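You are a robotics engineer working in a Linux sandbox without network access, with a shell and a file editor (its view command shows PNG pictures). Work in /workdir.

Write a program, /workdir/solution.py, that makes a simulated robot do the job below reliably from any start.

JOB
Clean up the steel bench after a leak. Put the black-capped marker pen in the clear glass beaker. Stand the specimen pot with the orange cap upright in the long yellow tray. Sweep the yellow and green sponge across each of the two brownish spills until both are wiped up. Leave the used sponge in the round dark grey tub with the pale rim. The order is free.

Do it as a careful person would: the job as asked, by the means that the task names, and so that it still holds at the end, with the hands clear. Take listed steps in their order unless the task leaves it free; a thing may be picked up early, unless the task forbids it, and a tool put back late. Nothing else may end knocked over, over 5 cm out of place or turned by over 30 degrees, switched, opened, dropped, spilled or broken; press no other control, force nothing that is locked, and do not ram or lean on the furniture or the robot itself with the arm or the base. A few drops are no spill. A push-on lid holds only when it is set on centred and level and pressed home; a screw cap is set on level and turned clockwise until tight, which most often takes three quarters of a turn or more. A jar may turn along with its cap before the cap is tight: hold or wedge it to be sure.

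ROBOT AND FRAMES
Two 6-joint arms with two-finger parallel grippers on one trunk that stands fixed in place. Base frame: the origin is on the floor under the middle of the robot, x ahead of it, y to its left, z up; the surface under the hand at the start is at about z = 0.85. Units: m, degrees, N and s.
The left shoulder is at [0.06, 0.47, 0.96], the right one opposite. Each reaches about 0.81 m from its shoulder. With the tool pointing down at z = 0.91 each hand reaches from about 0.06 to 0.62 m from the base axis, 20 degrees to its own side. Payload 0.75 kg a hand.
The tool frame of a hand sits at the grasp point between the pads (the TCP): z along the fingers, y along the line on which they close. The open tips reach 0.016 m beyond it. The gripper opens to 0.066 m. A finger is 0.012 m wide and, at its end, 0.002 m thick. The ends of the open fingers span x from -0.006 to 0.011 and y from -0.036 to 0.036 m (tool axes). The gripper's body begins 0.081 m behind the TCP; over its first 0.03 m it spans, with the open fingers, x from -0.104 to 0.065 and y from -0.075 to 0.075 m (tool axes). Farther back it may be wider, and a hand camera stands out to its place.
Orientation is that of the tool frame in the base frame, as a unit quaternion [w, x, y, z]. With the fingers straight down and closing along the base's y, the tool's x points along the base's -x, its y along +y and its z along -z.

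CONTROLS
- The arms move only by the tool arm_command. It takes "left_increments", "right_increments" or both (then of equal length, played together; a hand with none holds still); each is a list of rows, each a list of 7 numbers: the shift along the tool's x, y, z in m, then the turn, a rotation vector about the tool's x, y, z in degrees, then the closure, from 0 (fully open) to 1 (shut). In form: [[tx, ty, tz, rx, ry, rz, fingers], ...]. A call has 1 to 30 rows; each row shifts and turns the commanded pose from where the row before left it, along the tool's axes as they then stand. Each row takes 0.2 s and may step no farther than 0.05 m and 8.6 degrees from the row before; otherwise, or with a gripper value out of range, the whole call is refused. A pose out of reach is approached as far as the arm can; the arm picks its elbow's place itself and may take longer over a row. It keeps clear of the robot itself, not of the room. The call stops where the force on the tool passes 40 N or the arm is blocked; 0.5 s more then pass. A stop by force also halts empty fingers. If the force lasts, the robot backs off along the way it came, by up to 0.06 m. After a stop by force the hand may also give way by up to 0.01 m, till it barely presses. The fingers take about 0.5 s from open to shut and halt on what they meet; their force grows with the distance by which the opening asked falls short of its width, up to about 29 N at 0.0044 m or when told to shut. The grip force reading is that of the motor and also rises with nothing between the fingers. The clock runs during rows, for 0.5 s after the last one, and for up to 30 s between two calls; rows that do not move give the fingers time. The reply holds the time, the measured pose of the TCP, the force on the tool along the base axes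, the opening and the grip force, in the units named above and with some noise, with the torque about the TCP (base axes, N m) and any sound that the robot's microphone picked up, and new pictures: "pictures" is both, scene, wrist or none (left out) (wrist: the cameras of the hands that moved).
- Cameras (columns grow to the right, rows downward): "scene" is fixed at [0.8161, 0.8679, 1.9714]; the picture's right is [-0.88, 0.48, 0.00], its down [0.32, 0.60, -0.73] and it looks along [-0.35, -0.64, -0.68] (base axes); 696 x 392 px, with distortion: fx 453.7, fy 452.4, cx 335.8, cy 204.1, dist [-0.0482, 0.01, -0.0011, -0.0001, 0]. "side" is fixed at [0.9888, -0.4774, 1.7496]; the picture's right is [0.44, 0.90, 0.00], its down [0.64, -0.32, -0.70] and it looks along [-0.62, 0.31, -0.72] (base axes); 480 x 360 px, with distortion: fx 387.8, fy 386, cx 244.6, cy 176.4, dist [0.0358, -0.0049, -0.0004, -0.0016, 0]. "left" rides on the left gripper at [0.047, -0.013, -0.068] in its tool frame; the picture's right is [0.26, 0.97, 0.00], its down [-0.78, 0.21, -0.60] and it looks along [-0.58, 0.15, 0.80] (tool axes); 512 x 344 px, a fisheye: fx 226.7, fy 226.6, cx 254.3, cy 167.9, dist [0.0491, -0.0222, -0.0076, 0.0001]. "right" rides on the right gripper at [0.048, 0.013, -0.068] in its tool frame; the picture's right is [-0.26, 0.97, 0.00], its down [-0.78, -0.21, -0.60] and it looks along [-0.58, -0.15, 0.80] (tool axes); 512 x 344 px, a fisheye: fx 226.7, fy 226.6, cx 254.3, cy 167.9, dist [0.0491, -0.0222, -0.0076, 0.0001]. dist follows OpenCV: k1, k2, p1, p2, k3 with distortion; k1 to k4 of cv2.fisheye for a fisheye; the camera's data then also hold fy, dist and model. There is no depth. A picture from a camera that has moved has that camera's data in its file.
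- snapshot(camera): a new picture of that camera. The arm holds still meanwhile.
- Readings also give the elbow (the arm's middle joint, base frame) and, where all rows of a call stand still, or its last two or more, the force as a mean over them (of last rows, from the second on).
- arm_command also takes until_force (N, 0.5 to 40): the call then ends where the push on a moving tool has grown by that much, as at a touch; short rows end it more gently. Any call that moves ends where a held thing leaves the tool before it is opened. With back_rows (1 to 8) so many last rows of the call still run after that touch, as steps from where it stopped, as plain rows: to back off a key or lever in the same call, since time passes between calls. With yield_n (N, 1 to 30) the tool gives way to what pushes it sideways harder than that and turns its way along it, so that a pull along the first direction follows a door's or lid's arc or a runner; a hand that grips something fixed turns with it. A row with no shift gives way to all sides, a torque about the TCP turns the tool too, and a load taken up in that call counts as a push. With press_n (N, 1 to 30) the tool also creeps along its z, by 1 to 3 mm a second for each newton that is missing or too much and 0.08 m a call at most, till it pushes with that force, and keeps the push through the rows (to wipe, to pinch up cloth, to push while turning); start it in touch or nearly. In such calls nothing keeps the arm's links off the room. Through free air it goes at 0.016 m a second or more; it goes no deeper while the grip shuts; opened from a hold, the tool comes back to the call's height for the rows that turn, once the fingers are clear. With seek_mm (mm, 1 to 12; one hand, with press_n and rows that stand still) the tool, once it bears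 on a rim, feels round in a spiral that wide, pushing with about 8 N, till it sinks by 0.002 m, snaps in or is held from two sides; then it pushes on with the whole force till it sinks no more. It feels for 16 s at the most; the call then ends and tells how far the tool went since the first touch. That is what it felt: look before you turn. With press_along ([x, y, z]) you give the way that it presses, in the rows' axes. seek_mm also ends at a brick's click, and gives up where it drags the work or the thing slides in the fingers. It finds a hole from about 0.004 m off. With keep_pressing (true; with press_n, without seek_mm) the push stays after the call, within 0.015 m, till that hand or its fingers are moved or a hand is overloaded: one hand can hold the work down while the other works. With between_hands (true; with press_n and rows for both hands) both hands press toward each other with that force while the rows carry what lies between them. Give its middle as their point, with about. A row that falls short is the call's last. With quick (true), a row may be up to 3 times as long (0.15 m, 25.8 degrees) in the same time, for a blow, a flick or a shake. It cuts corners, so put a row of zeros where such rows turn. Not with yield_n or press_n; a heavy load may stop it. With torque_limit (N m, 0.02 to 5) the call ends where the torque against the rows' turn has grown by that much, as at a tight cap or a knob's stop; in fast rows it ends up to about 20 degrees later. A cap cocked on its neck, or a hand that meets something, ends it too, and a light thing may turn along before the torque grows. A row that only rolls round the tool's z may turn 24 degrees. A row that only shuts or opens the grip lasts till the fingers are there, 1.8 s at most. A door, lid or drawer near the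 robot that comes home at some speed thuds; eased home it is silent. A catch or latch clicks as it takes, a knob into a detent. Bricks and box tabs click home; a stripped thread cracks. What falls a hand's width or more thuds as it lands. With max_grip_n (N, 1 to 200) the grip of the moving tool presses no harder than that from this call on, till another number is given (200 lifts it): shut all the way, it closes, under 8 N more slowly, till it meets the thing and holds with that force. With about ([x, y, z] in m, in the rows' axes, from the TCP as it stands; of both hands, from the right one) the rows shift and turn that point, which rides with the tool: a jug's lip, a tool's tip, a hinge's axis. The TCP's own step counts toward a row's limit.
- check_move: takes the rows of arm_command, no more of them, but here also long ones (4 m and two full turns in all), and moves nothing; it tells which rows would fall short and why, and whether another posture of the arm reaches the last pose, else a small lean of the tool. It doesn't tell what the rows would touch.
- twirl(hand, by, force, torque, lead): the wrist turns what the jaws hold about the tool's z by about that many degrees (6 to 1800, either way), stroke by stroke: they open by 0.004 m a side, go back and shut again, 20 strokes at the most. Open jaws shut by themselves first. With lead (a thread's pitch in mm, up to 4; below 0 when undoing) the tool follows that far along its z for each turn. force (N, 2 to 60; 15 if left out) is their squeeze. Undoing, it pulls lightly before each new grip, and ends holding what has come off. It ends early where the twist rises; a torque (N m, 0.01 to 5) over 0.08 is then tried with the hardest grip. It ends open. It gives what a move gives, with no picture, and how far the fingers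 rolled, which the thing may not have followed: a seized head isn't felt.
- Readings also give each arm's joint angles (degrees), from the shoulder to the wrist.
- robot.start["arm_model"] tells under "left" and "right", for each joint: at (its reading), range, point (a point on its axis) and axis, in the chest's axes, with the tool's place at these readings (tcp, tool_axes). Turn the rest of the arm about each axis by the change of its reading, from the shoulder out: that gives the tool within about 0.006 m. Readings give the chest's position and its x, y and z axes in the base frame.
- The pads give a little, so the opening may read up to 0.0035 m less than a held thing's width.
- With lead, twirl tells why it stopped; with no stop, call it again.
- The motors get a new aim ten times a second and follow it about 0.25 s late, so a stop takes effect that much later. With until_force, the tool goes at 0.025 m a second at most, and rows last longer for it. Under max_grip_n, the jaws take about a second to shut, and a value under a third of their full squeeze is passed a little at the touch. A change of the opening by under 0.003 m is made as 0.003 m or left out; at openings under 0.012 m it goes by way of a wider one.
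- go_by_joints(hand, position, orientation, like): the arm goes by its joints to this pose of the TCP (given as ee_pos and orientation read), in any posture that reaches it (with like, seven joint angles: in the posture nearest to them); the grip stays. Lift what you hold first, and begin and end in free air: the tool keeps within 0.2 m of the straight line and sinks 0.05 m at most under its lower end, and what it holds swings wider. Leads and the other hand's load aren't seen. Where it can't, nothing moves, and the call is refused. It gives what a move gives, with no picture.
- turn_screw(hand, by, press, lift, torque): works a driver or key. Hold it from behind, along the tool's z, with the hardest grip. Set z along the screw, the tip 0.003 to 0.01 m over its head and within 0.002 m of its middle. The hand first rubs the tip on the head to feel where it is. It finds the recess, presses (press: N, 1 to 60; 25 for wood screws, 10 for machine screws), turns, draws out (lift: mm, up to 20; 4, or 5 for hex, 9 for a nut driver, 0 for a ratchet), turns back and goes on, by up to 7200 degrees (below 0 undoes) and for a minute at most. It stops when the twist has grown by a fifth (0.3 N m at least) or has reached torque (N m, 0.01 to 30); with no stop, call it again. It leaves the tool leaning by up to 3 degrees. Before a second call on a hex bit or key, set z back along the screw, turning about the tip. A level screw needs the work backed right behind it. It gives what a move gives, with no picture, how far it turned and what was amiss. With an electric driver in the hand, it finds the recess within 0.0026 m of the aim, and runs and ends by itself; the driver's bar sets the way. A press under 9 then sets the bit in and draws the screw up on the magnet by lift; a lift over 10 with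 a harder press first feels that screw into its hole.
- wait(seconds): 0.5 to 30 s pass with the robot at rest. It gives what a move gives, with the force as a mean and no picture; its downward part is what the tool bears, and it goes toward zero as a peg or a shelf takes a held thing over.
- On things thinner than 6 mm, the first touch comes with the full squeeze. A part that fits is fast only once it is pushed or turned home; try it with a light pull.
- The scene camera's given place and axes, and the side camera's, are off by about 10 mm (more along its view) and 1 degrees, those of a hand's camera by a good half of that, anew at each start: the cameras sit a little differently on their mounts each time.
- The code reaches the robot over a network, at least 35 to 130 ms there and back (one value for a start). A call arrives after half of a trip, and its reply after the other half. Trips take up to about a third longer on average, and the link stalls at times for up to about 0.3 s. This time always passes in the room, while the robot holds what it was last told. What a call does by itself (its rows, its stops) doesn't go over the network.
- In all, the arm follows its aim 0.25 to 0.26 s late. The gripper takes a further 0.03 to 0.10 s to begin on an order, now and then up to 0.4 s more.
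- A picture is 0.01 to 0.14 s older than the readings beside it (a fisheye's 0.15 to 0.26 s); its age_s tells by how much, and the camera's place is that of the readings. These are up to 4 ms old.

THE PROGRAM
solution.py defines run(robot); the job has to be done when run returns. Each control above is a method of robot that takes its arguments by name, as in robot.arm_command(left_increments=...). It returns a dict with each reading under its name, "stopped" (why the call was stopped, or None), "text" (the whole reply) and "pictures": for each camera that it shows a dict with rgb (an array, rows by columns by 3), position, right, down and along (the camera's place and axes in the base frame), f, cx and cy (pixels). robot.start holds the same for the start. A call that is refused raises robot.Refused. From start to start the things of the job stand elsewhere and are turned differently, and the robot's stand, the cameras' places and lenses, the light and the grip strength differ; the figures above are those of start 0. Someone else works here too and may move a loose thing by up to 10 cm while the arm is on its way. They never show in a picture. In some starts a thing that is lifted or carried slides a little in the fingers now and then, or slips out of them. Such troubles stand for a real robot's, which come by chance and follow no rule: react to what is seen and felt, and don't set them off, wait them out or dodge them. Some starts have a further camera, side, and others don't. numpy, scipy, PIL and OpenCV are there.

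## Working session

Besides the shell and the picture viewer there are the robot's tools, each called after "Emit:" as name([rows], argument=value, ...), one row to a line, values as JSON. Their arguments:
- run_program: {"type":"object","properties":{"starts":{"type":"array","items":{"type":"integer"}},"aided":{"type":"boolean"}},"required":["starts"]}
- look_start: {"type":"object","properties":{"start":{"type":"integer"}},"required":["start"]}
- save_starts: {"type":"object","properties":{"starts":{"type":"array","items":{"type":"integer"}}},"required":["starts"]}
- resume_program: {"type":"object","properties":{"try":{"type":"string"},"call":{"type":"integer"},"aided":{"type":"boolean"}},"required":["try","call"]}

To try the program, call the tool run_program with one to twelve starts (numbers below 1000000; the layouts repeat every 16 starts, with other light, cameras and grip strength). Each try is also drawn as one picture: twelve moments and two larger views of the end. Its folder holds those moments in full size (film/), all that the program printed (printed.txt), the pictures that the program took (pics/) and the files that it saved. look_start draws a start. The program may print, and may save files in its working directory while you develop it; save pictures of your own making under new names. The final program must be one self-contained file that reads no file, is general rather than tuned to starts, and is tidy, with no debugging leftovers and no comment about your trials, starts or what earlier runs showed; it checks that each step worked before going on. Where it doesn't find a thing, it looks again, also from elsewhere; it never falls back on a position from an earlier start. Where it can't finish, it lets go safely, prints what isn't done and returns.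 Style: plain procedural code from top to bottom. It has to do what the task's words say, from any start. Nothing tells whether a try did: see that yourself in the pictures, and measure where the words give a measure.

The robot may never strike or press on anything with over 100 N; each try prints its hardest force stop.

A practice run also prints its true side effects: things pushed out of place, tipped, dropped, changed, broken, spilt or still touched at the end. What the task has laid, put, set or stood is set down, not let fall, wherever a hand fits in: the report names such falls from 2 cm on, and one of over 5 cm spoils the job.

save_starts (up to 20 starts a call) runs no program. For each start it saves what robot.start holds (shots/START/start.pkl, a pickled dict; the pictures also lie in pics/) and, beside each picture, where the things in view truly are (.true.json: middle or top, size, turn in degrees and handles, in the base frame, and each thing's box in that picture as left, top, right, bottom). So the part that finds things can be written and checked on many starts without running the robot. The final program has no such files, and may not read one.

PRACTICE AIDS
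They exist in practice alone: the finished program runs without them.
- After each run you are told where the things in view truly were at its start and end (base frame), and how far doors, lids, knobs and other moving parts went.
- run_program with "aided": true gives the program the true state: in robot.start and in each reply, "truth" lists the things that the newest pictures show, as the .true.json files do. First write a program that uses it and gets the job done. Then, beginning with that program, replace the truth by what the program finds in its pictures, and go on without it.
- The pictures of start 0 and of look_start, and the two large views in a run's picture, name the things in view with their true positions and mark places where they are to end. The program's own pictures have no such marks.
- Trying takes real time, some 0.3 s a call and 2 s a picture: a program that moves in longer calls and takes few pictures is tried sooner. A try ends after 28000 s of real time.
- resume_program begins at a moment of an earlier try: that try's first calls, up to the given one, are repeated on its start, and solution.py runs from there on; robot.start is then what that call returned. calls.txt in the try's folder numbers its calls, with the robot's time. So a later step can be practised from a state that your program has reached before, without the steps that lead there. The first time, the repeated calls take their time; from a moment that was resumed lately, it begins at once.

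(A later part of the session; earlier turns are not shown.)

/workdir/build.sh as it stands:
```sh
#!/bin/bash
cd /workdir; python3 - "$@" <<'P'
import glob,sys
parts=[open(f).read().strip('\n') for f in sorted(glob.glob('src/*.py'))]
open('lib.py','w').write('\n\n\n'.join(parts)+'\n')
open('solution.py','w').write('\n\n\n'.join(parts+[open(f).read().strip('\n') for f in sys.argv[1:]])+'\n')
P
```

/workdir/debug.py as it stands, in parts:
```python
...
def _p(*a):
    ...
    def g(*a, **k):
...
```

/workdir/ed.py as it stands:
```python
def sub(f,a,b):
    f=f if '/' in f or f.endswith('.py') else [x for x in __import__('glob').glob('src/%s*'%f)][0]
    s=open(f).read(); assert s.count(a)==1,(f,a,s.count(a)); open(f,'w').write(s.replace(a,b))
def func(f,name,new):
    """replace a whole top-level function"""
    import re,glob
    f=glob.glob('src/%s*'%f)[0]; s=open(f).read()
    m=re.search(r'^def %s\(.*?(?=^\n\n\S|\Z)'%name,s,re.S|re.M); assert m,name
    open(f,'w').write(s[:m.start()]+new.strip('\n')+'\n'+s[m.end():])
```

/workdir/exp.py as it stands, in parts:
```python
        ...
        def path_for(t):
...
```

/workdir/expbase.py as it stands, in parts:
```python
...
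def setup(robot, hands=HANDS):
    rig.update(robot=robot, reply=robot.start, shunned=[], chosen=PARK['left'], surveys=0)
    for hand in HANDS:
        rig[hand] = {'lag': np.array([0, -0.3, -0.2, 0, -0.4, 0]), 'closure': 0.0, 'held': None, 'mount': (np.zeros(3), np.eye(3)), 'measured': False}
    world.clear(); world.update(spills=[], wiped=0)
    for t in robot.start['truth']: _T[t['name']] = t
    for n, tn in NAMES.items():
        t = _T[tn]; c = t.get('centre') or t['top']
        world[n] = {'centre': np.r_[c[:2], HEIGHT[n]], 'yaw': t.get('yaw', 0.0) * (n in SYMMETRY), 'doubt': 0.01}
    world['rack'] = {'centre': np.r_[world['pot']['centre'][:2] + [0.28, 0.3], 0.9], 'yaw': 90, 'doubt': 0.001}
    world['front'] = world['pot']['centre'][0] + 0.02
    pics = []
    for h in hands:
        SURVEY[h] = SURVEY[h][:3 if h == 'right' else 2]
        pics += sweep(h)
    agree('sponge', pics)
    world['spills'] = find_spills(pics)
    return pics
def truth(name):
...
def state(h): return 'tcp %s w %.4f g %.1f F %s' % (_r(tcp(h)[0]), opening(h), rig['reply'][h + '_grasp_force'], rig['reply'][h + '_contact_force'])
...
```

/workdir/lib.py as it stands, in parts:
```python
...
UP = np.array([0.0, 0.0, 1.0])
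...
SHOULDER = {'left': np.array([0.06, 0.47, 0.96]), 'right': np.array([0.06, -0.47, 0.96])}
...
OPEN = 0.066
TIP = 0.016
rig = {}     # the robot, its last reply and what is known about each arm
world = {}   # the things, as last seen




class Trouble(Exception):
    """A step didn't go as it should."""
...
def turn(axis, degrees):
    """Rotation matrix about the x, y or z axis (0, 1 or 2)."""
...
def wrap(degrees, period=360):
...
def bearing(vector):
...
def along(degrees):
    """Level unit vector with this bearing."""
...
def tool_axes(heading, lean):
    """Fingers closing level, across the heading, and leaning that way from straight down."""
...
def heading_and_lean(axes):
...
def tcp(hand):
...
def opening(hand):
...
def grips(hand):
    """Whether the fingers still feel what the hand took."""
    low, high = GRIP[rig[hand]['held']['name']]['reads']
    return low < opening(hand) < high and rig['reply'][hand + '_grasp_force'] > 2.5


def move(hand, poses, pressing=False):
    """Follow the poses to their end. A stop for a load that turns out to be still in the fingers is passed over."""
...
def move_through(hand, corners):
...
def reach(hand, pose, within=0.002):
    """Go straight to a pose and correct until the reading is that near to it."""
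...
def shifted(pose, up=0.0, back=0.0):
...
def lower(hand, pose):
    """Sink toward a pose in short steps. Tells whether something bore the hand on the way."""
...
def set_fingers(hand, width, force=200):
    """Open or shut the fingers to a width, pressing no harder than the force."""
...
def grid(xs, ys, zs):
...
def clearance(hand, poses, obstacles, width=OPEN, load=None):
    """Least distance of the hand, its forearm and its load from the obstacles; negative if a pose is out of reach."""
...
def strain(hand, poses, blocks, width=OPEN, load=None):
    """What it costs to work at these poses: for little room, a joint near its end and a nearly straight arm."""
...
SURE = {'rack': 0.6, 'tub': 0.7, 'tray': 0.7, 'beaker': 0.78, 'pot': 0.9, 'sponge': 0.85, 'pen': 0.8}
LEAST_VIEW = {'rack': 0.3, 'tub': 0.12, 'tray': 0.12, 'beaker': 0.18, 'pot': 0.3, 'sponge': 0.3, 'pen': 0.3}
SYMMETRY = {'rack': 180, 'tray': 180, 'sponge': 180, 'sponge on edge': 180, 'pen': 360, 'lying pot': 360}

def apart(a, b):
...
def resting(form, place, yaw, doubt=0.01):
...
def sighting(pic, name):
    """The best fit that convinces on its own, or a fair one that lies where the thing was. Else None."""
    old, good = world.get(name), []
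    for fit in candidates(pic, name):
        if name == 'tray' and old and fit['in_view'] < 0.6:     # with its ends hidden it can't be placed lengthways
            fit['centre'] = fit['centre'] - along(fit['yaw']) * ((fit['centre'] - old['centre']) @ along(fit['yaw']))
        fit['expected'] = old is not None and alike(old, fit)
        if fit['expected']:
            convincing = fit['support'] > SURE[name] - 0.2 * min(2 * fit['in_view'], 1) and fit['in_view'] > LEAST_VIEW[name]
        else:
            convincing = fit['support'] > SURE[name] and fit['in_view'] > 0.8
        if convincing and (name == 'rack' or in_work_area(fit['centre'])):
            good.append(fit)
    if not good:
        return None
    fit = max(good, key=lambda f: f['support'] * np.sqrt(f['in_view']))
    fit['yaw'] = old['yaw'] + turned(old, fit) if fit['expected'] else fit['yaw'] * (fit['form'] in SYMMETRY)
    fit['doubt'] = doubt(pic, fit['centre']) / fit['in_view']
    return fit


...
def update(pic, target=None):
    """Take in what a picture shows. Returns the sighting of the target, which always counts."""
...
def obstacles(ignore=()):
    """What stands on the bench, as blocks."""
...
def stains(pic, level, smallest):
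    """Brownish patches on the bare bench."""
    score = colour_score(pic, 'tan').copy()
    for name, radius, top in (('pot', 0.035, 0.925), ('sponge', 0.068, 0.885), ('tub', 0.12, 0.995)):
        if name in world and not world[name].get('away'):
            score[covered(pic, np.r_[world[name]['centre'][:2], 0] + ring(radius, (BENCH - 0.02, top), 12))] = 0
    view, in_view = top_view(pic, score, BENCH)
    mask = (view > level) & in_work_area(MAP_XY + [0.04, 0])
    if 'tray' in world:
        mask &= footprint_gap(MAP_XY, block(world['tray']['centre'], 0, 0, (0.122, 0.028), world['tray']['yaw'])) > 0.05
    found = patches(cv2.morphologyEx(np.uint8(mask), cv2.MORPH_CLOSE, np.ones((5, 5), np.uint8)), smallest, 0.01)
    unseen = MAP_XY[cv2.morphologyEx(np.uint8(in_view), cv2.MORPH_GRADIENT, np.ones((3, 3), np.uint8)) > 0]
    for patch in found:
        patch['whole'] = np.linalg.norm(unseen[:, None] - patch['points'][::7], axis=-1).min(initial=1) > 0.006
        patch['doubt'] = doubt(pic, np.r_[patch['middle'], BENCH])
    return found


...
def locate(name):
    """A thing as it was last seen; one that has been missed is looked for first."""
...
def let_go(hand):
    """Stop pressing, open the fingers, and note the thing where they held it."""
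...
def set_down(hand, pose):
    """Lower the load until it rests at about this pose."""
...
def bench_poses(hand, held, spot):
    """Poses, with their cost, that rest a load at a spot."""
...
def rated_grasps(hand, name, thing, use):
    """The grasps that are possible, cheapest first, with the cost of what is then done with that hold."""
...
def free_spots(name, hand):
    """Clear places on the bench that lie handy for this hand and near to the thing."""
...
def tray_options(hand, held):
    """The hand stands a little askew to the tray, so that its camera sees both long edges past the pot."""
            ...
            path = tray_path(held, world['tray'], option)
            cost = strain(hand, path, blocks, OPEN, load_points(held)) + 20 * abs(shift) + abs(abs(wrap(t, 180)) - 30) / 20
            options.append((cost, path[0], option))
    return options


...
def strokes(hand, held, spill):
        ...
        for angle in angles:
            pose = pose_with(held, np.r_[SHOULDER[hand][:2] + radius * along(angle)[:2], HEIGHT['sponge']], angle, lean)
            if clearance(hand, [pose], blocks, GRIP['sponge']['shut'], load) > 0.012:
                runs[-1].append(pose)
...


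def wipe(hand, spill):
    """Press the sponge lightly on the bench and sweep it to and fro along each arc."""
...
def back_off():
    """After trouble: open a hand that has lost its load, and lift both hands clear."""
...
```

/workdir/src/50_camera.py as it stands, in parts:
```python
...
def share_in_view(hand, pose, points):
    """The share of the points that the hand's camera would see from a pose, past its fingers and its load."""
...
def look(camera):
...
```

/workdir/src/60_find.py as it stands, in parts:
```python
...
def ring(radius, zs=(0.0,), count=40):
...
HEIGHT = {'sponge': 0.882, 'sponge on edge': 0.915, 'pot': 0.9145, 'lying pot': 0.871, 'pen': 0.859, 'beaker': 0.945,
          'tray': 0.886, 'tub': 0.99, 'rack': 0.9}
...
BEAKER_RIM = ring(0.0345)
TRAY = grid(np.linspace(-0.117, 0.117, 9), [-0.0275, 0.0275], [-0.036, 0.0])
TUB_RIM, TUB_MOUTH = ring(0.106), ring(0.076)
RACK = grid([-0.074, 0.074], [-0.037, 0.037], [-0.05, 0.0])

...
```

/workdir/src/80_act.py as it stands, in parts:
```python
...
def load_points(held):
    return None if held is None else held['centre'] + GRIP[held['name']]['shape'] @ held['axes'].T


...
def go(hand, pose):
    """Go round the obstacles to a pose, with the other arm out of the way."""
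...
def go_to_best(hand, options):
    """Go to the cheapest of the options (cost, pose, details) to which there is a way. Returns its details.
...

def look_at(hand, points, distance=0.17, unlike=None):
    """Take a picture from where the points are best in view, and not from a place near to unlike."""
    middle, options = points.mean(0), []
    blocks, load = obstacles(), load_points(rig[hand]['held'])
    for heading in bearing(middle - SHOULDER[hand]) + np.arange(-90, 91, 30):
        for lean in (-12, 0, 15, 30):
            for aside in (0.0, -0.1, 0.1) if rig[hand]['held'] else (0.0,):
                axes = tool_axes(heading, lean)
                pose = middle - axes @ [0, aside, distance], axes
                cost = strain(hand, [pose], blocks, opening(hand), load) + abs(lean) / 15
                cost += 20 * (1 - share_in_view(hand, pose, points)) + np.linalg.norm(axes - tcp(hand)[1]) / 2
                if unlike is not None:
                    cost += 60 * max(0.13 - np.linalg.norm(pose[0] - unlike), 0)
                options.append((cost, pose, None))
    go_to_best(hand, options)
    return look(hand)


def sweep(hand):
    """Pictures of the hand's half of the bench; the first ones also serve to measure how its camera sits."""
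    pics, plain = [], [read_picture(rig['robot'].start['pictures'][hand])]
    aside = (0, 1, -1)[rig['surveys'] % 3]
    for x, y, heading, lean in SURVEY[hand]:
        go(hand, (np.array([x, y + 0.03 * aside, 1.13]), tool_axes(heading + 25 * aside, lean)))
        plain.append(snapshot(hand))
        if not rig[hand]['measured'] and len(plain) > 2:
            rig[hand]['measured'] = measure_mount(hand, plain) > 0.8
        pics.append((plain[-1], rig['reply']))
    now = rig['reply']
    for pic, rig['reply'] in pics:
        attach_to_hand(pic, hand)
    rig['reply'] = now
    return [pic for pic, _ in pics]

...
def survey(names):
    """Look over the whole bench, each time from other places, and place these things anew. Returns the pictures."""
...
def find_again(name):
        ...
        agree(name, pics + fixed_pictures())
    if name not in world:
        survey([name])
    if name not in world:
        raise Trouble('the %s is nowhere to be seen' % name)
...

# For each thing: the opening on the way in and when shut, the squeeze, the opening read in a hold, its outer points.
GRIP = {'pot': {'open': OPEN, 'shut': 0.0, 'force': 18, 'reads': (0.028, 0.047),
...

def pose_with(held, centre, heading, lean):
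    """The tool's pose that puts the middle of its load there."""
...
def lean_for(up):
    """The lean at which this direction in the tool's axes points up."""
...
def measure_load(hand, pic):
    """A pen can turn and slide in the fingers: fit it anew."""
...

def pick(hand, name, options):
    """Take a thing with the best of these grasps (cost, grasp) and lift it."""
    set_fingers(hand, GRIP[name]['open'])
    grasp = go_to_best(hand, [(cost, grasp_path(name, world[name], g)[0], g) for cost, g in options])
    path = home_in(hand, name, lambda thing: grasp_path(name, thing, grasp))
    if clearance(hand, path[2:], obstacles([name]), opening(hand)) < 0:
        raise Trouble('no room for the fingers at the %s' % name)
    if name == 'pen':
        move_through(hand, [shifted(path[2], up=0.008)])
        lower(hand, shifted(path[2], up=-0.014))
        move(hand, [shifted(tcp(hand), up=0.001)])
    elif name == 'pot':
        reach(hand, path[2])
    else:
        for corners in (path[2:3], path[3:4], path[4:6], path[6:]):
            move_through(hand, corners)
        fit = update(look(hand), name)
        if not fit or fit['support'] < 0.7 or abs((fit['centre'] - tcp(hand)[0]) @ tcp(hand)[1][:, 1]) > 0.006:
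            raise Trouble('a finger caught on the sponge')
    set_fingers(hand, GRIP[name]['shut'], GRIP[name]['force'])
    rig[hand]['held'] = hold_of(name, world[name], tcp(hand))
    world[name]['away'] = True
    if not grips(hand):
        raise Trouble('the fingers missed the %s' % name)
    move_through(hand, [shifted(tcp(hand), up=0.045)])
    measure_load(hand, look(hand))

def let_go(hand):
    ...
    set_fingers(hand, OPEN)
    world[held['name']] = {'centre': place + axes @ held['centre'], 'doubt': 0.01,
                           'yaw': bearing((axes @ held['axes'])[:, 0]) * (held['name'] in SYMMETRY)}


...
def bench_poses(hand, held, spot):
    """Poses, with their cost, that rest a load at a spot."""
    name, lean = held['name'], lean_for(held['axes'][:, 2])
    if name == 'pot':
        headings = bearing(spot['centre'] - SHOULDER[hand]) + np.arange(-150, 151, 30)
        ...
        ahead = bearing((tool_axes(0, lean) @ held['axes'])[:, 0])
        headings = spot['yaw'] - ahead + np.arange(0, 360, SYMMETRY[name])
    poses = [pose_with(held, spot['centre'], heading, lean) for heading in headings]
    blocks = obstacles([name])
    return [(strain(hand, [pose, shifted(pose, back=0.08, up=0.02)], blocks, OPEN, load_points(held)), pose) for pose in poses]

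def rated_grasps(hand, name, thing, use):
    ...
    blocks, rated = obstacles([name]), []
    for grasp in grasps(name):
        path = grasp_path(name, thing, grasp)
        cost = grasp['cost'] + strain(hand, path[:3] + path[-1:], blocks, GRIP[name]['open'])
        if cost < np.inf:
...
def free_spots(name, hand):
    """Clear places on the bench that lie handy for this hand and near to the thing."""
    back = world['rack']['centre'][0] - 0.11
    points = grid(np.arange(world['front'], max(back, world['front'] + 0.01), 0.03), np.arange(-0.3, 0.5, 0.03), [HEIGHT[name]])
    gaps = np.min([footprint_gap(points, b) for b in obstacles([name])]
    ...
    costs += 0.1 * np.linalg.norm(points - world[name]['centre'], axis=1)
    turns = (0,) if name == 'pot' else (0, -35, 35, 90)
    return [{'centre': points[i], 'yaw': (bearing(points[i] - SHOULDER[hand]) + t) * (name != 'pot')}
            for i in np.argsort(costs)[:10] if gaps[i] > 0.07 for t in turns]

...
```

```bash
cd /workdir; cat > r1.py <<'EOF'
from ed import *
sub('10', "world = {}   # the things, as last seen\n\n\n\n\n", "world = {}   # the things, as last seen\n\n\n")
sub('30', "GRIP[rig[hand]['held']['name']]['reads']", "GRIP[rig[hand]['held']['form']]['reads']")
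sub('80', "GRIP[held['name']]['shape']", "GRIP[held['form']]['shape']")
func('80', 'look_at', '''
def look_at(hand, points, distance=0.17, unlike=None):
    """Take a picture from where the points are best in view, and not from a place near to unlike."""
    middle, options = points.mean(0), []
    blocks, load = obstacles(), load_points(rig[hand]['held'])
    for heading in bearing(middle - SHOULDER[hand]) + np.arange(-90, 91, 30):
        for lean in (-12, 0, 15, 30):
            for aside in (0.0, -0.1, 0.1) if rig[hand]['held'] else (0.0,):
                axes = tool_axes(heading, lean)
                pose = middle - axes @ [0, aside, distance], axes
                cost = strain(hand, [pose], blocks, opening(hand), load) + abs(lean) / 15
                cost += 20 * (1 - share_in_view(hand, pose, points)) + np.linalg.norm(axes - tcp(hand)[1]) / 2
                if unlike is not None:
                    cost += 60 * max(0.13 - np.linalg.norm(pose[0] - unlike), 0)
                options.append((cost, pose, None))
    go_to_best(hand, options)
    return look(hand)


def peer_at(hand, points):
    """Take a picture from a pose near the present one at which the load hides least of the points."""
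    (place, axes), options = tcp(hand), []
    heading, lean = heading_and_lean(axes)
    blocks, load = obstacles(), load_points(rig[hand]['held'])
    for shift in grid(np.arange(-0.08, 0.09, 0.04), np.arange(-0.08, 0.09, 0.04), [0.0, 0.05]):
        for change in (-30, -15, 0, 15, 30):
            pose = place + turn(2, heading) @ shift, tool_axes(heading, lean + change)
            cost = 20 * (1 - share_in_view(hand, pose, points)) + 20 * np.linalg.norm(shift) + abs(change) / 20
            options.append((cost, pose))
    options = sorted(options, key=lambda option: option[0])[:120]
    go_to_best(hand, [(cost + strain(hand, [pose], blocks, opening(hand), load), pose, None) for cost, pose in options])
    return look(hand)
''')
sub('80', """    if name not in world:
        survey([name])
""", """    if name not in world and rig['surveys'] < 7:
        survey([name])
""")
func('80', 'home_in', '''
def rim_of(name):
    return world[name]['centre'] + RIMS[name] @ turn(2, world[name]['yaw']).T


def home_in(hand, name, path_for):
    """From the first pose of a path to its second, which follow the thing as the hand's camera sees it.

    Where a load hides most of a vessel's rim, the hand first looks at it from aside.
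    """
    held = rig[hand]['held']
    if held and share_in_view(hand, tcp(hand), rim_of(name)) < 0.45:
        if not update(peer_at(hand, rim_of(name)), name):
            world[name]['lost'] = True
            raise Trouble('the %s is not where it was' % name)
        go(hand, path_for(world[name])[0])
    for step in range(6):
        before = world[name]
        pic = look(hand)
        if held:
            measure_load(hand, pic)
        if not update(pic, name) and not (held and share_in_view(hand, tcp(hand), rim_of(name)) < 0.45):
            world[name]['lost'] = True
            raise Trouble('the %s is not where it was' % name)
        if before['form'] != world[name]['form'] or apart(before, world[name]) > (0.025 if step else 0.045):
            raise Trouble('the %s has been moved' % name)
        path = path_for(world[name])
        off = path[1][0] - tcp(hand)[0]
        if step and np.linalg.norm(off[:2]) < 0.004 and abs(off[2]) < 0.01:
            return path
        reach(hand, path[1])
    raise Trouble('the hand does not come to rest over the %s' % name)
''')
s=open('src/80_act.py').read()
a=s.index('# For each thing: the opening on the way in'); b=s.index('def pose_with(')
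s=s[:a]+'''# For each form: the opening on the way in and when shut, the squeeze, the opening read in a hold, its outer points.
POT_SHAPE = np.vstack([ring(0.021, (0.0065, -0.0065), 12), ring(0.017, (-0.035, -0.0645), 12)])
GRIP = {'pot': {'open': OPEN, 'shut': 0.0, 'force': 18, 'reads': (0.028, 0.047), 'shape': POT_SHAPE},
        'pen': {'open': 0.046, 'shut': 0.0, 'force': 22, 'reads': (0.011, 0.025),
                'shape': ring(0.009, np.linspace(-0.0675, 0.0675, 7), 6)[:, [2, 0, 1]]},
        'sponge': {'open': OPEN, 'shut': 0.038, 'force': 200, 'reads': (0.03, 0.05),
                   'shape': grid(np.linspace(-0.0475, 0.0475, 5), [-0.0325, 0, 0.0325], [-0.032, 0])},
        'sponge on edge': {'open': OPEN, 'shut': 0.014, 'force': 200, 'reads': (0.008, 0.028),
                           'shape': grid(np.linspace(-0.0475, 0.0475, 5), [-0.016, 0.016], [-0.065, -0.032, 0])}}


def grasps(form):
    """Ways to take a thing: the heading from its own, the lean, how far ahead of its middle, and a cost."""
    if form == 'pot':
        return [{'turn': t, 'lean': lean, 'shift': 0.0, 'cost': abs(lean - 15) / 15}
                for t in range(0, 360, 15) for lean in (5, 15, 25, 35, 45)]
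    if form == 'pen':
        return [{'turn': t, 'lean': lean, 'shift': shift, 'cost': abs(lean - 25) / 15 + t / 180}
                for t in (0, 180) for lean in (-15, 0, 10, 20, 30) for shift in (-0.05, -0.02, 0.02)]
    return [{'turn': t, 'lean': lean, 'shift': 0.0, 'side': side, 'cost': abs(lean - 20) / 15}
            for t in (0, 180) for lean in (0, 10, 20, 28, 36) for side in (-1, 1)]


def grasp_path(thing, grasp):
    """Two poses to look from, and the poses from there to the hold.

    The flat sponge is as wide as the open fingers. So the hand rolls aside, puts one finger down beside it, nudges it
    with that finger and meanwhile rolls level, which brings the other finger down clear of its edge.
    """
    heading = thing['yaw'] + grasp['turn']
    axes = tool_axes(heading, grasp['lean'])
    point = thing['centre'] + grasp['shift'] * along(heading)
    if thing['form'] != 'sponge':
        depth, back = {'pot': (0.002, 0.042), 'pen': (0.009, 0.03), 'sponge on edge': (-0.022, 0.055)}[thing['form']]
        hold = point - axes @ [0.002, 0, depth], axes
        return [shifted(hold, back=back + 0.06), shifted(hold, back=back), hold]
    side, path = grasp['side'], []
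    point = point + 0.008 * np.tan(np.radians(grasp['lean'])) * along(heading)
    for gap, depth, roll in ((0.009, -0.008, 18), (0.009, 0.008, 18), (-0.006, 0.008, 18), (-0.009, 0.008, 9),
                             (-0.012, 0.008, 0), (-0.013, 0.022, 0)):
        rolled = Rotation.from_rotvec(np.radians(-side * roll) * along(heading)).as_matrix() @ axes
        tip = point + side * (0.0325 + gap) * along(heading + 90) - depth * UP
        path.append((tip - rolled @ [0.003, side * 0.034, TIP], rolled))
    return [shifted(path[-1], back=0.11)] + path


def hold_of(name, thing, pose):
    """A thing's pose in the axes of a tool that has shut on it."""
    heading = heading_and_lean(pose[1])[0]
    yaw = heading + 180 * round(wrap(thing['yaw'] - heading) / 180) * (SYMMETRY.get(thing['form']) == 360)
    return {'name': name, 'form': thing['form'], 'centre': (thing['centre'] - pose[0]) @ pose[1] * [1, 0, 1],
            'axes': pose[1].T @ turn(2, yaw)}


'''+s[b:]
open('src/80_act.py','w').write(s)
func('80', 'pick', '''
def pick(hand, name, options):
    """Take a thing with the best of these grasps (cost, grasp) and lift it."""
    form = world[name]['form']
    set_fingers(hand, GRIP[form]['open'])
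    grasp = go_to_best(hand, [(cost, grasp_path(world[name], g)[0], g) for cost, g in options])
    path = home_in(hand, name, lambda thing: grasp_path(thing, grasp))
    if clearance(hand, path[2:], obstacles([name]), opening(hand)) < 0:
        raise Trouble('no room for the fingers at the %s' % name)
    if form == 'pen':
        move_through(hand, [shifted(path[2], up=0.008)])
        lower(hand, shifted(path[2], up=-0.014))
        move(hand, [shifted(tcp(hand), up=0.001)])
    elif form == 'sponge':
        for corners in (path[2:3], path[3:4], path[4:6], path[6:]):
            move_through(hand, corners)
    else:
        reach(hand, path[2])
    set_fingers(hand, GRIP[form]['shut'], GRIP[form]['force'])
    rig[hand]['held'] = hold_of(name, world[name], tcp(hand))
    world[name]['away'] = True
    if not grips(hand):
        raise Trouble('the fingers missed the %s' % name)
    move_through(hand, [shifted(tcp(hand), up=0.045)])
    measure_load(hand, look(hand))
''')
sub('80', """    world[held['name']] = {'centre': place + axes @ held['centre'], 'doubt': 0.01,
                           'yaw': bearing((axes @ held['axes'])[:, 0]) * (held['name'] in SYMMETRY)}
""", """    world[held['name']] = resting(held['form'], place + axes @ held['centre'], bearing((axes @ held['axes'])[:, 0]))
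""")
sub('80', """    name, lean = held['name'], lean_for(held['axes'][:, 2])
    if name == 'pot':""", """    lean = lean_for(held['axes'][:, 2])
    if held['form'] == 'pot':""")
sub('80', "np.arange(0, 360, SYMMETRY[name])", "np.arange(0, 360, SYMMETRY[held['form']])")
sub('80', """    blocks = obstacles([name])
    return [(strain(hand, [pose, shifted""", """    blocks = obstacles([held['name']])
    return [(strain(hand, [pose, shifted""")
sub('80', """    for grasp in grasps(name):
        path = grasp_path(name, thing, grasp)
        cost = grasp['cost'] + strain(hand, path[:3] + path[-1:], blocks, GRIP[name]['open'])""", """    for grasp in grasps(thing['form']):
        path = grasp_path(thing, grasp)
        cost = grasp['cost'] + strain(hand, path[:3] + path[-1:], blocks, GRIP[thing['form']]['open'])""")
sub('80', """    back = world['rack']['centre'][0] - 0.11
""", """    form, back = world[name]['form'], world['rack']['centre'][0] - 0.11
""")
sub('80', "[HEIGHT[name]])", "[HEIGHT[form]])")
sub('80', """    turns = (0,) if name == 'pot' else (0, -35, 35, 90)
    return [{'centre': points[i], 'yaw': (bearing(points[i] - SHOULDER[hand]) + t) * (name != 'pot')}
            for i in np.argsort(costs)[:10] if gaps[i] > 0.07 for t in turns]""", """    turns = (0, -35, 35, 90) if form in SYMMETRY else (0,)
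    return [resting(form, points[i], bearing(points[i] - SHOULDER[hand]) + t)
            for i in np.argsort(costs)[:10] if gaps[i] > 0.07 for t in turns]""")
sub('60', "RACK = grid(", "RIMS = {'tray': TRAY[TRAY[:, 2] == 0], 'beaker': BEAKER_RIM, 'tub': TUB_MOUTH}\nRACK = grid(")
sub('70', "LEAST_VIEW = {'rack': 0.3, 'tub': 0.12, 'tray': 0.12, 'beaker': 0.18, 'pot': 0.3, 'sponge': 0.3, 'pen': 0.3}\n", "")
sub('70', "fit['in_view'] > LEAST_VIEW[name]", "fit['in_view'] > (0.2 if name == 'tray' else 0.3)")
sub('75', "('sponge', 0.068, 0.885)", "('sponge', 0.068, 0.915)")
sub('90', "HEIGHT['sponge']], angle, lean)", "HEIGHT[held['form']]], angle, lean)")
sub('90', "GRIP['sponge']['shut']", "GRIP[held['form']]['shut']")
sub('90', "abs(abs(wrap(t, 180)) - 30) / 20", "abs(abs(wrap(t, 180)) - 40) / 20")
sub('expbase.py', "world[n] = {'centre'", "world[n] = {'form': n, 'centre'")
sub('expbase.py', "world['rack'] = {'centre'", "world['rack'] = {'form': 'rack', 'centre'")
EOF
python3 r1.py; cat shots/2/pics/*scene.true.json | head -c 1800; echo; grep -n "def truth" -A3 expbase.py
```

```text
{"time_s": 0.0, "things": [{"name": "marker pen", "centre": [0.488, 0.088, 0.859], "size": [0.135, 0.02, 0.018], "yaw": -178.0, "tilt": 0, "foot_top_z": [0.85, 0.868], "box": [273, 224, 312, 231]}, {"name": "lab beaker", "centre": [0.523, 0.225, 0.897], "size": [0.075, 0.071, 0.095], "yaw": -7.0, "tilt": 0, "foot_top_z": [0.85, 0.945], "box": [262, 231, 289, 268]}, {"name": "specimen pot", "centre": [0.355, -0.08, 0.884], "size": [0.036, 0.034, 0.068], "yaw": 90.0, "tilt": 0, "foot_top_z": [0.85, 0.918], "box": [325, 190, 334, 201]}, {"name": "drip tray", "top": [0.395, 0.427, 0.854], "size": [0.234, 0.05], "yaw": -107.0}, {"name": "sponge", "centre": [0.386, 0.209, 0.866], "corners": [[0.339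, 0.183, 0.879], [0.392, 0.155, 0.853], [0.433, 0.235, 0.853], [0.38, 0.263, 0.853]], "top_z": 0.882, "box": [306, 236, 336, 267]}, {"name": "waste tub", "centre": [0.418, -0.486, 0.92], "size": [0.216, 0.211, 0.14], "yaw": -41.0, "tilt": 0, "foot_top_z": [0.85, 0.99], "box": [291, 115, 338, 157]}, {"name": "pot cap", "centre": [0.355, -0.08, 0.915], "size": [0.042, 0.042, 0.013], "yaw": 90.0, "tilt": 0, "foot_top_z": [0.908, 0.921], "box": [324, 182, 335, 191]}, {"name": "wire loop", "centre": [0.631, -0.422, 0.96], "size": [0.008, 0.008, 0.204], "yaw": 90.0, "tilt": 4, "foot_top_z": [0.858, 1.062], "box": [263, 116, 272, 149]}, {"name": "wire loop", "centre": [0.631, -0.378, 0.96], "size": [0.008, 0.008, 0.204], "yaw": 90.0, "tilt": 4, "foot_top_z": [0.858, 1.062], "box": [261, 119, 271, 154]}, {"name": "tube cap", "centre": [0.617, 0.202, 0.948], "size": [0.018, 0.018, 0.014], "yaw": -99.0, "tilt": 0, "foot_top_z": [0.941, 0.955], "box": [242, 230, 249, 237]}, {"name": "tube cap", "centre": [0.617, 0.238, 0.948], "size": [0.018, 0.018, 0.014], "yaw": -110.0, "tilt": 0, "foot_top_
20:def truth(name):
21-    r = rig['robot'].snapshot(camera='scene')
22-    return [(t.get('centre'), t.get('yaw')) for t in r['truth'] if t['name'] == NAMES[name]]
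23-def state(h): return 'tcp %s w %.4f g %.1f F %s' % (_r(tcp(h)[0]), opening(h), rig['reply'][h + '_grasp_force'], rig['reply'][h + '_contact_force'])
```

```bash
cd /workdir; cat > exp.py <<'EOF'
def experiment(robot):
    h = 'left'
    setup(robot, [h])
    for k in range(7):
        try:
            options = rated_grasps(h, 'sponge', locate('sponge'), lambda h, held: 0.0)
            lean, side = (20, 0, 36, 10, 28, 20, 10)[k], (1, -1)[k % 2]
            options = sorted([(c + abs(g['lean'] - lean) + 5 * (g.get('side') != side), g) for c, g in options], key=lambda o: o[0])
            _p('CYCLE', k, world['sponge']['form'], truth('sponge'))
            pick(h, 'sponge', options)
            _p('  lifted', state(h), truth('sponge'))
            if k % 3 == 1:
                spill = max(world['spills'], key=lambda s: s[:, 1].mean())
                wipe(h, spill)
                look(h)
            spots = free_spots('sponge', h)
            held = rig[h]['held']
            pose = go_to_best(h, [(0.1 * i + cost, shifted(pose, up=0.045), pose) for i, spot in enumerate(spots) for cost, pose in bench_poses(h, held, spot)])
            set_down(h, pose)
            let_go(h)
            _p('  opened', state(h), truth('sponge'))
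            move_through(h, [shifted(tcp(h), back=0.04)])
            look(h)
            _p('  BACK', state(h), truth('sponge'))
            move_through(h, [shifted(tcp(h), back=0.04, up=0.02)])
        except Trouble as t:
            back_off()
EOF
./build.sh debug.py expbase.py exp.py; python3 -c "import solution"; rm -f log.txt
```

```text
(no output)
```

Emit:
run_program(starts=[1,3,4,6,9,12], aided=true)

```text
start 1: the program ran to its end; ended at 282 s after 288 calls; force stops 0; side effects: none; picture: runs/015_start1/film.png
truly, at the start (base frame, m): marker pen middle [0.489, 0.152, 0.859], turned -51.0 degrees; lab beaker middle [0.542, 0.328, 0.897], turned 5.0 degrees; specimen pot middle [0.355, -0.08, 0.884], turned 90.0 degrees; drip tray top [0.424, 0.465, 0.854], turned 25.0 degrees; sponge middle [0.38, 0.169, 0.866]; waste tub middle [0.44, -0.464, 0.92], turned 62.0 degrees; pot cap middle [0.355, -0.08, 0.915], turned 90.0 degrees; tube cap middle [0.617, 0.202, 0.948], turned -99.0 degrees; tube cap middle [0.617, 0.238, 0.948], turned -110.0 degrees; wire loop middle [0.631, -0.422, 0.96], turned 90.0 degrees; wire loop middle [0.631, -0.378, 0.96], turned 90.0 degrees; tube cap middle [0.653, 0.166, 0.948], turned -66.0 degrees; sample tube middle [0.617, 0.202, 0.903], turned -99.0 degrees; tube cap middle [0.653, 0.238, 0.948], turned -77.0 degrees; sample tube middle [0.617, 0.238, 0.903], turned -110.0 degrees; tube cap middle [0.653, 0.274, 0.948], turned -88.0 degrees
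truly, at the end (base frame, m): marker pen middle [0.483, 0.082, 0.858], turned -62.0 degrees; lab beaker middle [0.542, 0.328, 0.897], turned 5.0 degrees; specimen pot middle [0.355, -0.08, 0.884], turned 90.0 degrees; drip tray top [0.424, 0.465, 0.854], turned 25.0 degrees; sponge middle [0.363, 0.227, 0.866]; waste tub middle [0.44, -0.464, 0.92], turned 62.0 degrees; yellow drip tray middle [0.423, 0.464, 0.871], turned 25.0 degrees; tube cap middle [0.617, 0.238, 0.948], turned -110.0 degrees; tube cap middle [0.617, 0.202, 0.948], turned -99.0 degrees; sample tube middle [0.617, 0.238, 0.903], turned -110.0 degrees; sample tube middle [0.617, 0.202, 0.903], turned -99.0 degrees; blue tube rack middle [0.635, 0.22, 0.875], turned -90.0 degrees; tube cap middle [0.653, 0.238, 0.948], turned -77.0 degrees; tube cap middle [0.653, 0.274, 0.948], turned -88.0 degrees; sample tube middle [0.653, 0.238, 0.903], turned -77.0 degrees; sample tube middle [0.653, 0.274, 0.903], turned -88.0 degrees
truly, parts that move: turntable disc turns from 0 (shut) to 360 (open) degrees: 0 at the start, 0 to 0 on the way, 0 at the end

start 3: the program ran to its end; ended at 242 s after 209 calls; force stops 0; side effects: sponge is still touched; picture: runs/015_start3/film.png
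truly, at the start (base frame, m): marker pen middle [0.431, 0.082, 0.859], turned 92.0 degrees; lab beaker middle [0.374, 0.286, 0.897], turned -47.0 degrees; specimen pot middle [0.255, -0.08, 0.884], turned 90.0 degrees; drip tray top [0.329, 0.488, 0.854], turned 95.0 degrees; sponge middle [0.327, 0.156, 0.866]; waste tub middle [0.325, -0.476, 0.92], turned 172.0 degrees; wire loop middle [0.531, -0.422, 0.96], turned 90.0 degrees; tube cap middle [0.517, 0.202, 0.948], turned -99.0 degrees; tube cap middle [0.517, 0.238, 0.948], turned -110.0 degrees; wire loop middle [0.531, -0.378, 0.96], turned 90.0 degrees; tube cap middle [0.553, 0.166, 0.948], turned -66.0 degrees; tube cap middle [0.553, 0.238, 0.948], turned -77.0 degrees; tube cap middle [0.553, 0.274, 0.948], turned -88.0 degrees; incubator switch middle [0.6, -0.65, 1.111], turned to 0.0 degrees (shut 0.0, open 90.0); sample tube middle [0.517, 0.202, 0.903], turned -99.0 degrees; sample tube middle [0.517, 0.238, 0.903], turned -110.0 degrees
truly, at the end (base frame, m): marker pen middle [0.431, 0.082, 0.859], turned 92.0 degrees; lab beaker middle [0.374, 0.286, 0.897], turned -47.0 degrees; specimen pot middle [0.255, -0.08, 0.884], turned 90.0 degrees; drip tray top [0.329, 0.488, 0.854], turned 95.0 degrees; sponge middle [0.195, 0.113, 0.858]; waste tub middle [0.325, -0.476, 0.92], turned 172.0 degrees; tube cap middle [0.517, 0.202, 0.948], turned -99.0 degrees; tube cap middle [0.517, 0.238, 0.948], turned -110.0 degrees; tube cap middle [0.553, 0.166, 0.948], turned -66.0 degrees; tube cap middle [0.553, 0.238, 0.948], turned -77.0 degrees; tube cap middle [0.553, 0.274, 0.948], turned -88.0 degrees; sample tube middle [0.517, 0.202, 0.903], turned -99.0 degrees; sample tube middle [0.517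, 0.238, 0.903], turned -110.0 degrees; sample tube middle [0.553, 0.166, 0.903], turned -66.0 degrees; sample tube middle [0.553, 0.238, 0.903], turned -77.0 degrees; wire loop middle [0.531, -0.422, 0.96], turned 90.0 degrees
truly, parts that move: incubator switch turns from 0 (shut) to 90 (open) degrees: 0 at the start, 0 to 0 on the way, 0 at the end; turntable disc turns from 0 (shut) to 360 (open) degrees: 0 at the start, 0 to 0 on the way, 0 at the end

start 4: the program ran to its end; ended at 111 s after 95 calls; force stops 0; side effects: sponge was laid on the spill, not wiped over it; picture: runs/015_start4/film.png
truly, at the start (base frame, m): marker pen middle [0.574, 0.113, 0.859], turned -39.0 degrees; lab beaker middle [0.555, 0.263, 0.897], turned 62.0 degrees; specimen pot middle [0.405, -0.13, 0.884], turned 90.0 degrees; drip tray top [0.455, 0.293, 0.854], turned 87.0 degrees; sponge middle [0.425, 0.084, 0.866]; waste tub middle [0.488, -0.411, 0.92], turned 79.0 degrees; pot cap middle [0.405, -0.13, 0.915], turned 90.0 degrees; yellow drip tray middle [0.455, 0.292, 0.871], turned 87.0 degrees
truly, at the end (base frame, m): marker pen middle [0.574, 0.113, 0.859], turned -39.0 degrees; lab beaker middle [0.555, 0.263, 0.897], turned 62.0 degrees; specimen pot middle [0.405, -0.13, 0.884], turned 90.0 degrees; drip tray top [0.455, 0.293, 0.854], turned 87.0 degrees; sponge middle [0.455, 0.094, 0.866]; waste tub middle [0.488, -0.411, 0.92], turned 79.0 degrees; yellow drip tray middle [0.455, 0.292, 0.871], turned 87.0 degrees; tube cap middle [0.667, 0.152, 0.948], turned -99.0 degrees; tube cap middle [0.667, 0.188, 0.948], turned -110.0 degrees; pot cap middle [0.405, -0.13, 0.915], turned 90.0 degrees; sample tube middle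 [0.667, 0.152, 0.903], turned -99.0 degrees; sample tube middle [0.667, 0.188, 0.903], turned -110.0 degrees; tube cap middle [0.703, 0.116, 0.948], turned -66.0 degrees; tube cap middle [0.703, 0.188, 0.948], turned -77.0 degrees; tube cap middle [0.703, 0.224, 0.948], turned -88.0 degrees; sample tube middle [0.703, 0.116, 0.903], turned -66.0 degrees

start 6: the program ran to its end; ended at 322 s after 288 calls; force stops 0; side effects: none; picture: runs/015_start6/film.png
truly, at the start (base frame, m): marker pen middle [0.419, 0.162, 0.859], turned -92.0 degrees; lab beaker middle [0.373, 0.305, 0.897], turned 41.0 degrees; specimen pot middle [0.255, -0.08, 0.884], turned 90.0 degrees; drip tray top [0.299, 0.473, 0.854], turned 144.0 degrees; sponge middle [0.292, 0.135, 0.866]; waste tub middle [0.324, -0.398, 0.92], turned -98.0 degrees; wire loop middle [0.531, -0.422, 0.96], turned 90.0 degrees; tube cap middle [0.517, 0.202, 0.948], turned -99.0 degrees; tube cap middle [0.517, 0.238, 0.948], turned -110.0 degrees; wire loop middle [0.531, -0.378, 0.96], turned 90.0 degrees; tube cap middle [0.553, 0.166, 0.948], turned -66.0 degrees; tube cap middle [0.553, 0.238, 0.948], turned -77.0 degrees; tube cap middle [0.553, 0.274, 0.948], turned -88.0 degrees; incubator switch middle [0.6, -0.65, 1.111], turned to 0.0 degrees (shut 0.0, open 90.0); sample tube middle [0.517, 0.202, 0.903], turned -99.0 degrees; sample tube middle [0.517, 0.238, 0.903], turned -110.0 degrees
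truly, at the end (base frame, m): marker pen middle [0.419, 0.162, 0.859], turned -92.0 degrees; lab beaker middle [0.373, 0.305, 0.897], turned 41.0 degrees; specimen pot middle [0.255, -0.08, 0.884], turned 90.0 degrees; drip tray top [0.299, 0.473, 0.854], turned 144.0 degrees; sponge middle [0.278, 0.143, 0.882]; waste tub middle [0.324, -0.398, 0.92], turned -98.0 degrees; pot cap middle [0.255, -0.08, 0.915], turned 90.0 degrees; tube cap middle [0.517, 0.202, 0.948], turned -99.0 degrees; tube cap middle [0.517, 0.238, 0.948], turned -110.0 degrees; sample tube middle [0.517, 0.202, 0.903], turned -99.0 degrees; sample tube middle [0.517, 0.238, 0.903], turned -110.0 degrees; tube cap middle [0.553, 0.166, 0.948], turned -66.0 degrees; sample tube middle [0.553, 0.166, 0.903], turned -66.0 degrees; blue tube rack middle [0.535, 0.22, 0.875], turned -90.0 degrees; tube cap middle [0.553, 0.238, 0.948], turned -77.0 degrees; sample tube middle [0.553, 0.238, 0.903], turned -77.0 degrees
truly, parts that move: incubator switch turns from 0 (shut) to 90 (open) degrees: 0 at the start, 0 to 0 on the way, 0 at the end; turntable disc turns from 0 (shut) to 360 (open) degrees: 0 at the start, 0 to 0 on the way, 0 at the end

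start 9: the program ran to its end; ended at 323 s after 330 calls; force stops 0; side effects: none; picture: runs/015_start9/film.png
truly, at the start (base frame, m): marker pen middle [0.402, 0.242, 0.859], turned 96.0 degrees; lab beaker middle [0.414, 0.422, 0.897], turned 140.0 degrees; specimen pot middle [0.255, -0.03, 0.884], turned 90.0 degrees; drip tray top [0.256, 0.481, 0.854], turned -99.0 degrees; sponge middle [0.307, 0.22, 0.866]; waste tub middle [0.328, -0.425, 0.92], turned 117.0 degrees; tube cap middle [0.517, 0.288, 0.948], turned -110.0 degrees; tube cap middle [0.517, 0.252, 0.948], turned -99.0 degrees; wire loop middle [0.531, -0.372, 0.96], turned 90.0 degrees; incubator switch middle [0.6, -0.6, 1.111], turned to 0.0 degrees (shut 0.0, open 90.0); tube cap middle [0.553, 0.288, 0.948], turned -77.0 degrees; tube cap middle [0.553, 0.324, 0.948], turned -88.0 degrees; tube cap middle [0.553, 0.216, 0.948], turned -66.0 degrees; wire loop middle [0.531, -0.328, 0.96], turned 90.0 degrees; sample tube middle [0.517, 0.288, 0.903], turned -110.0 degrees; sample tube middle [0.517, 0.252, 0.903], turned -99.0 degrees
truly, at the end (base frame, m): marker pen middle [0.402, 0.242, 0.859], turned 96.0 degrees; lab beaker middle [0.414, 0.422, 0.897], turned 140.0 degrees; specimen pot middle [0.255, -0.03, 0.884], turned 90.0 degrees; drip tray top [0.256, 0.481, 0.854], turned -99.0 degrees; sponge middle [0.277, 0.203, 0.866]; waste tub middle [0.328, -0.425, 0.92], turned 117.0 degrees; pot cap middle [0.255, -0.03, 0.915], turned 90.0 degrees; tube cap middle [0.517, 0.252, 0.948], turned -99.0 degrees; tube cap middle [0.517, 0.288, 0.948], turned -110.0 degrees; sample tube middle [0.517, 0.252, 0.903], turned -99.0 degrees; sample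 tube middle [0.517, 0.288, 0.903], turned -110.0 degrees; tube cap middle [0.553, 0.216, 0.948], turned -66.0 degrees; blue tube rack middle [0.535, 0.27, 0.875], turned -90.0 degrees; sample tube middle [0.553, 0.216, 0.903], turned -66.0 degrees; tube cap middle [0.553, 0.288, 0.948], turned -77.0 degrees; yellow drip tray middle [0.256, 0.482, 0.871], turned -99.0 degrees
truly, parts that move: incubator switch turns from 0 (shut) to 90 (open) degrees: 0 at the start, 0 to 0 on the way, 0 at the end; turntable disc turns from 0 (shut) to 360 (open) degrees: 0 at the start, 0 to 0 on the way, 0 at the end

start 12: the program crashed; ended at 251 s after 211 calls; force stops 0; side effects: sponge is still touched; picture: runs/015_start12/film.png
truly, at the start (base frame, m): marker pen middle [0.394, 0.204, 0.859], turned 90.0 degrees; lab beaker middle [0.475, 0.27, 0.897], turned 55.0 degrees; specimen pot middle [0.305, -0.03, 0.884], turned 90.0 degrees; drip tray top [0.353, 0.534, 0.854], turned -74.0 degrees; sponge middle [0.314, 0.276, 0.866]; waste tub middle [0.383, -0.422, 0.92], turned 24.0 degrees; pot cap middle [0.305, -0.03, 0.915], turned 90.0 degrees; tube cap middle [0.567, 0.252, 0.948], turned -99.0 degrees; tube cap middle [0.567, 0.288, 0.948], turned -110.0 degrees; wire loop middle [0.581, -0.372, 0.96], turned 90.0 degrees; incubator switch middle [0.65, -0.6, 1.111], turned to 0.0 degrees (shut 0.0, open 90.0); wire loop middle [0.581, -0.328, 0.96], turned 90.0 degrees; tube cap middle [0.603, 0.216, 0.948], turned -66.0 degrees; sample tube middle [0.567, 0.252, 0.903], turned -99.0 degrees; tube cap middle [0.603, 0.288, 0.948], turned -77.0 degrees; sample tube middle [0.567, 0.288, 0.903], turned -110.0 degrees
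truly, at the end (base frame, m): marker pen middle [0.394, 0.204, 0.859], turned 90.0 degrees; lab beaker middle [0.475, 0.27, 0.897], turned 55.0 degrees; specimen pot middle [0.305, -0.03, 0.884], turned 90.0 degrees; drip tray top [0.353, 0.534, 0.854], turned -74.0 degrees; sponge middle [0.383, 0.219, 1.124]; waste tub middle [0.383, -0.422, 0.92], turned 24.0 degrees; tube cap middle [0.567, 0.252, 0.948], turned -99.0 degrees; tube cap middle [0.567, 0.288, 0.948], turned -110.0 degrees; tube cap middle [0.603, 0.216, 0.948], turned -66.0 degrees; tube cap middle [0.603, 0.288, 0.948], turned -77.0 degrees; sample tube middle [0.567, 0.252, 0.903], turned -99.0 degrees; tube cap middle [0.603, 0.324, 0.948], turned -88.0 degrees; sample tube middle [0.567, 0.288, 0.903], turned -110.0 degrees; sample tube middle [0.603, 0.216, 0.903], turned -66.0 degrees; sample tube middle [0.603, 0.288, 0.903], turned -77.0 degrees; blue tube rack middle [0.585, 0.27, 0.875], turned -90.0 degrees
truly, parts that move: incubator switch turns from 0 (shut) to 90 (open) degrees: 0 at the start, 0 to 0 on the way, 0 at the end; turntable disc turns from 0 (shut) to 360 (open) degrees: 0 at the start, 0 to 0 on the way, 0 at the end; incubator door turns from 0 (shut) to 110 (open) degrees: 0 at the start, 0 to 0 on the way, 0 at the end
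Traceback (most recent call last):
  File "solution.py", line 1692, in run
    try: experiment(robot)
         ~~~~~~~~~~^^^^^^^
  File "solution.py", line 1705, in experiment
    pick(h, 'sponge', options)
    ~~~~^^^^^^^^^^^^^^^^^^^^^^
  File "solution.py", line 1626, in g
    if before: before(*a, **k)
               ~~~~~~^^^^^^^^^
  File "solution.py", line 1653, in <lambda>
    _wrap('pick', before=lambda h, n, o: _p('PICK', h, n, _thing(world[n]), '%.1f' % o[0][0]))
                                                                                     ~^^^
IndexError: list index out of range
```

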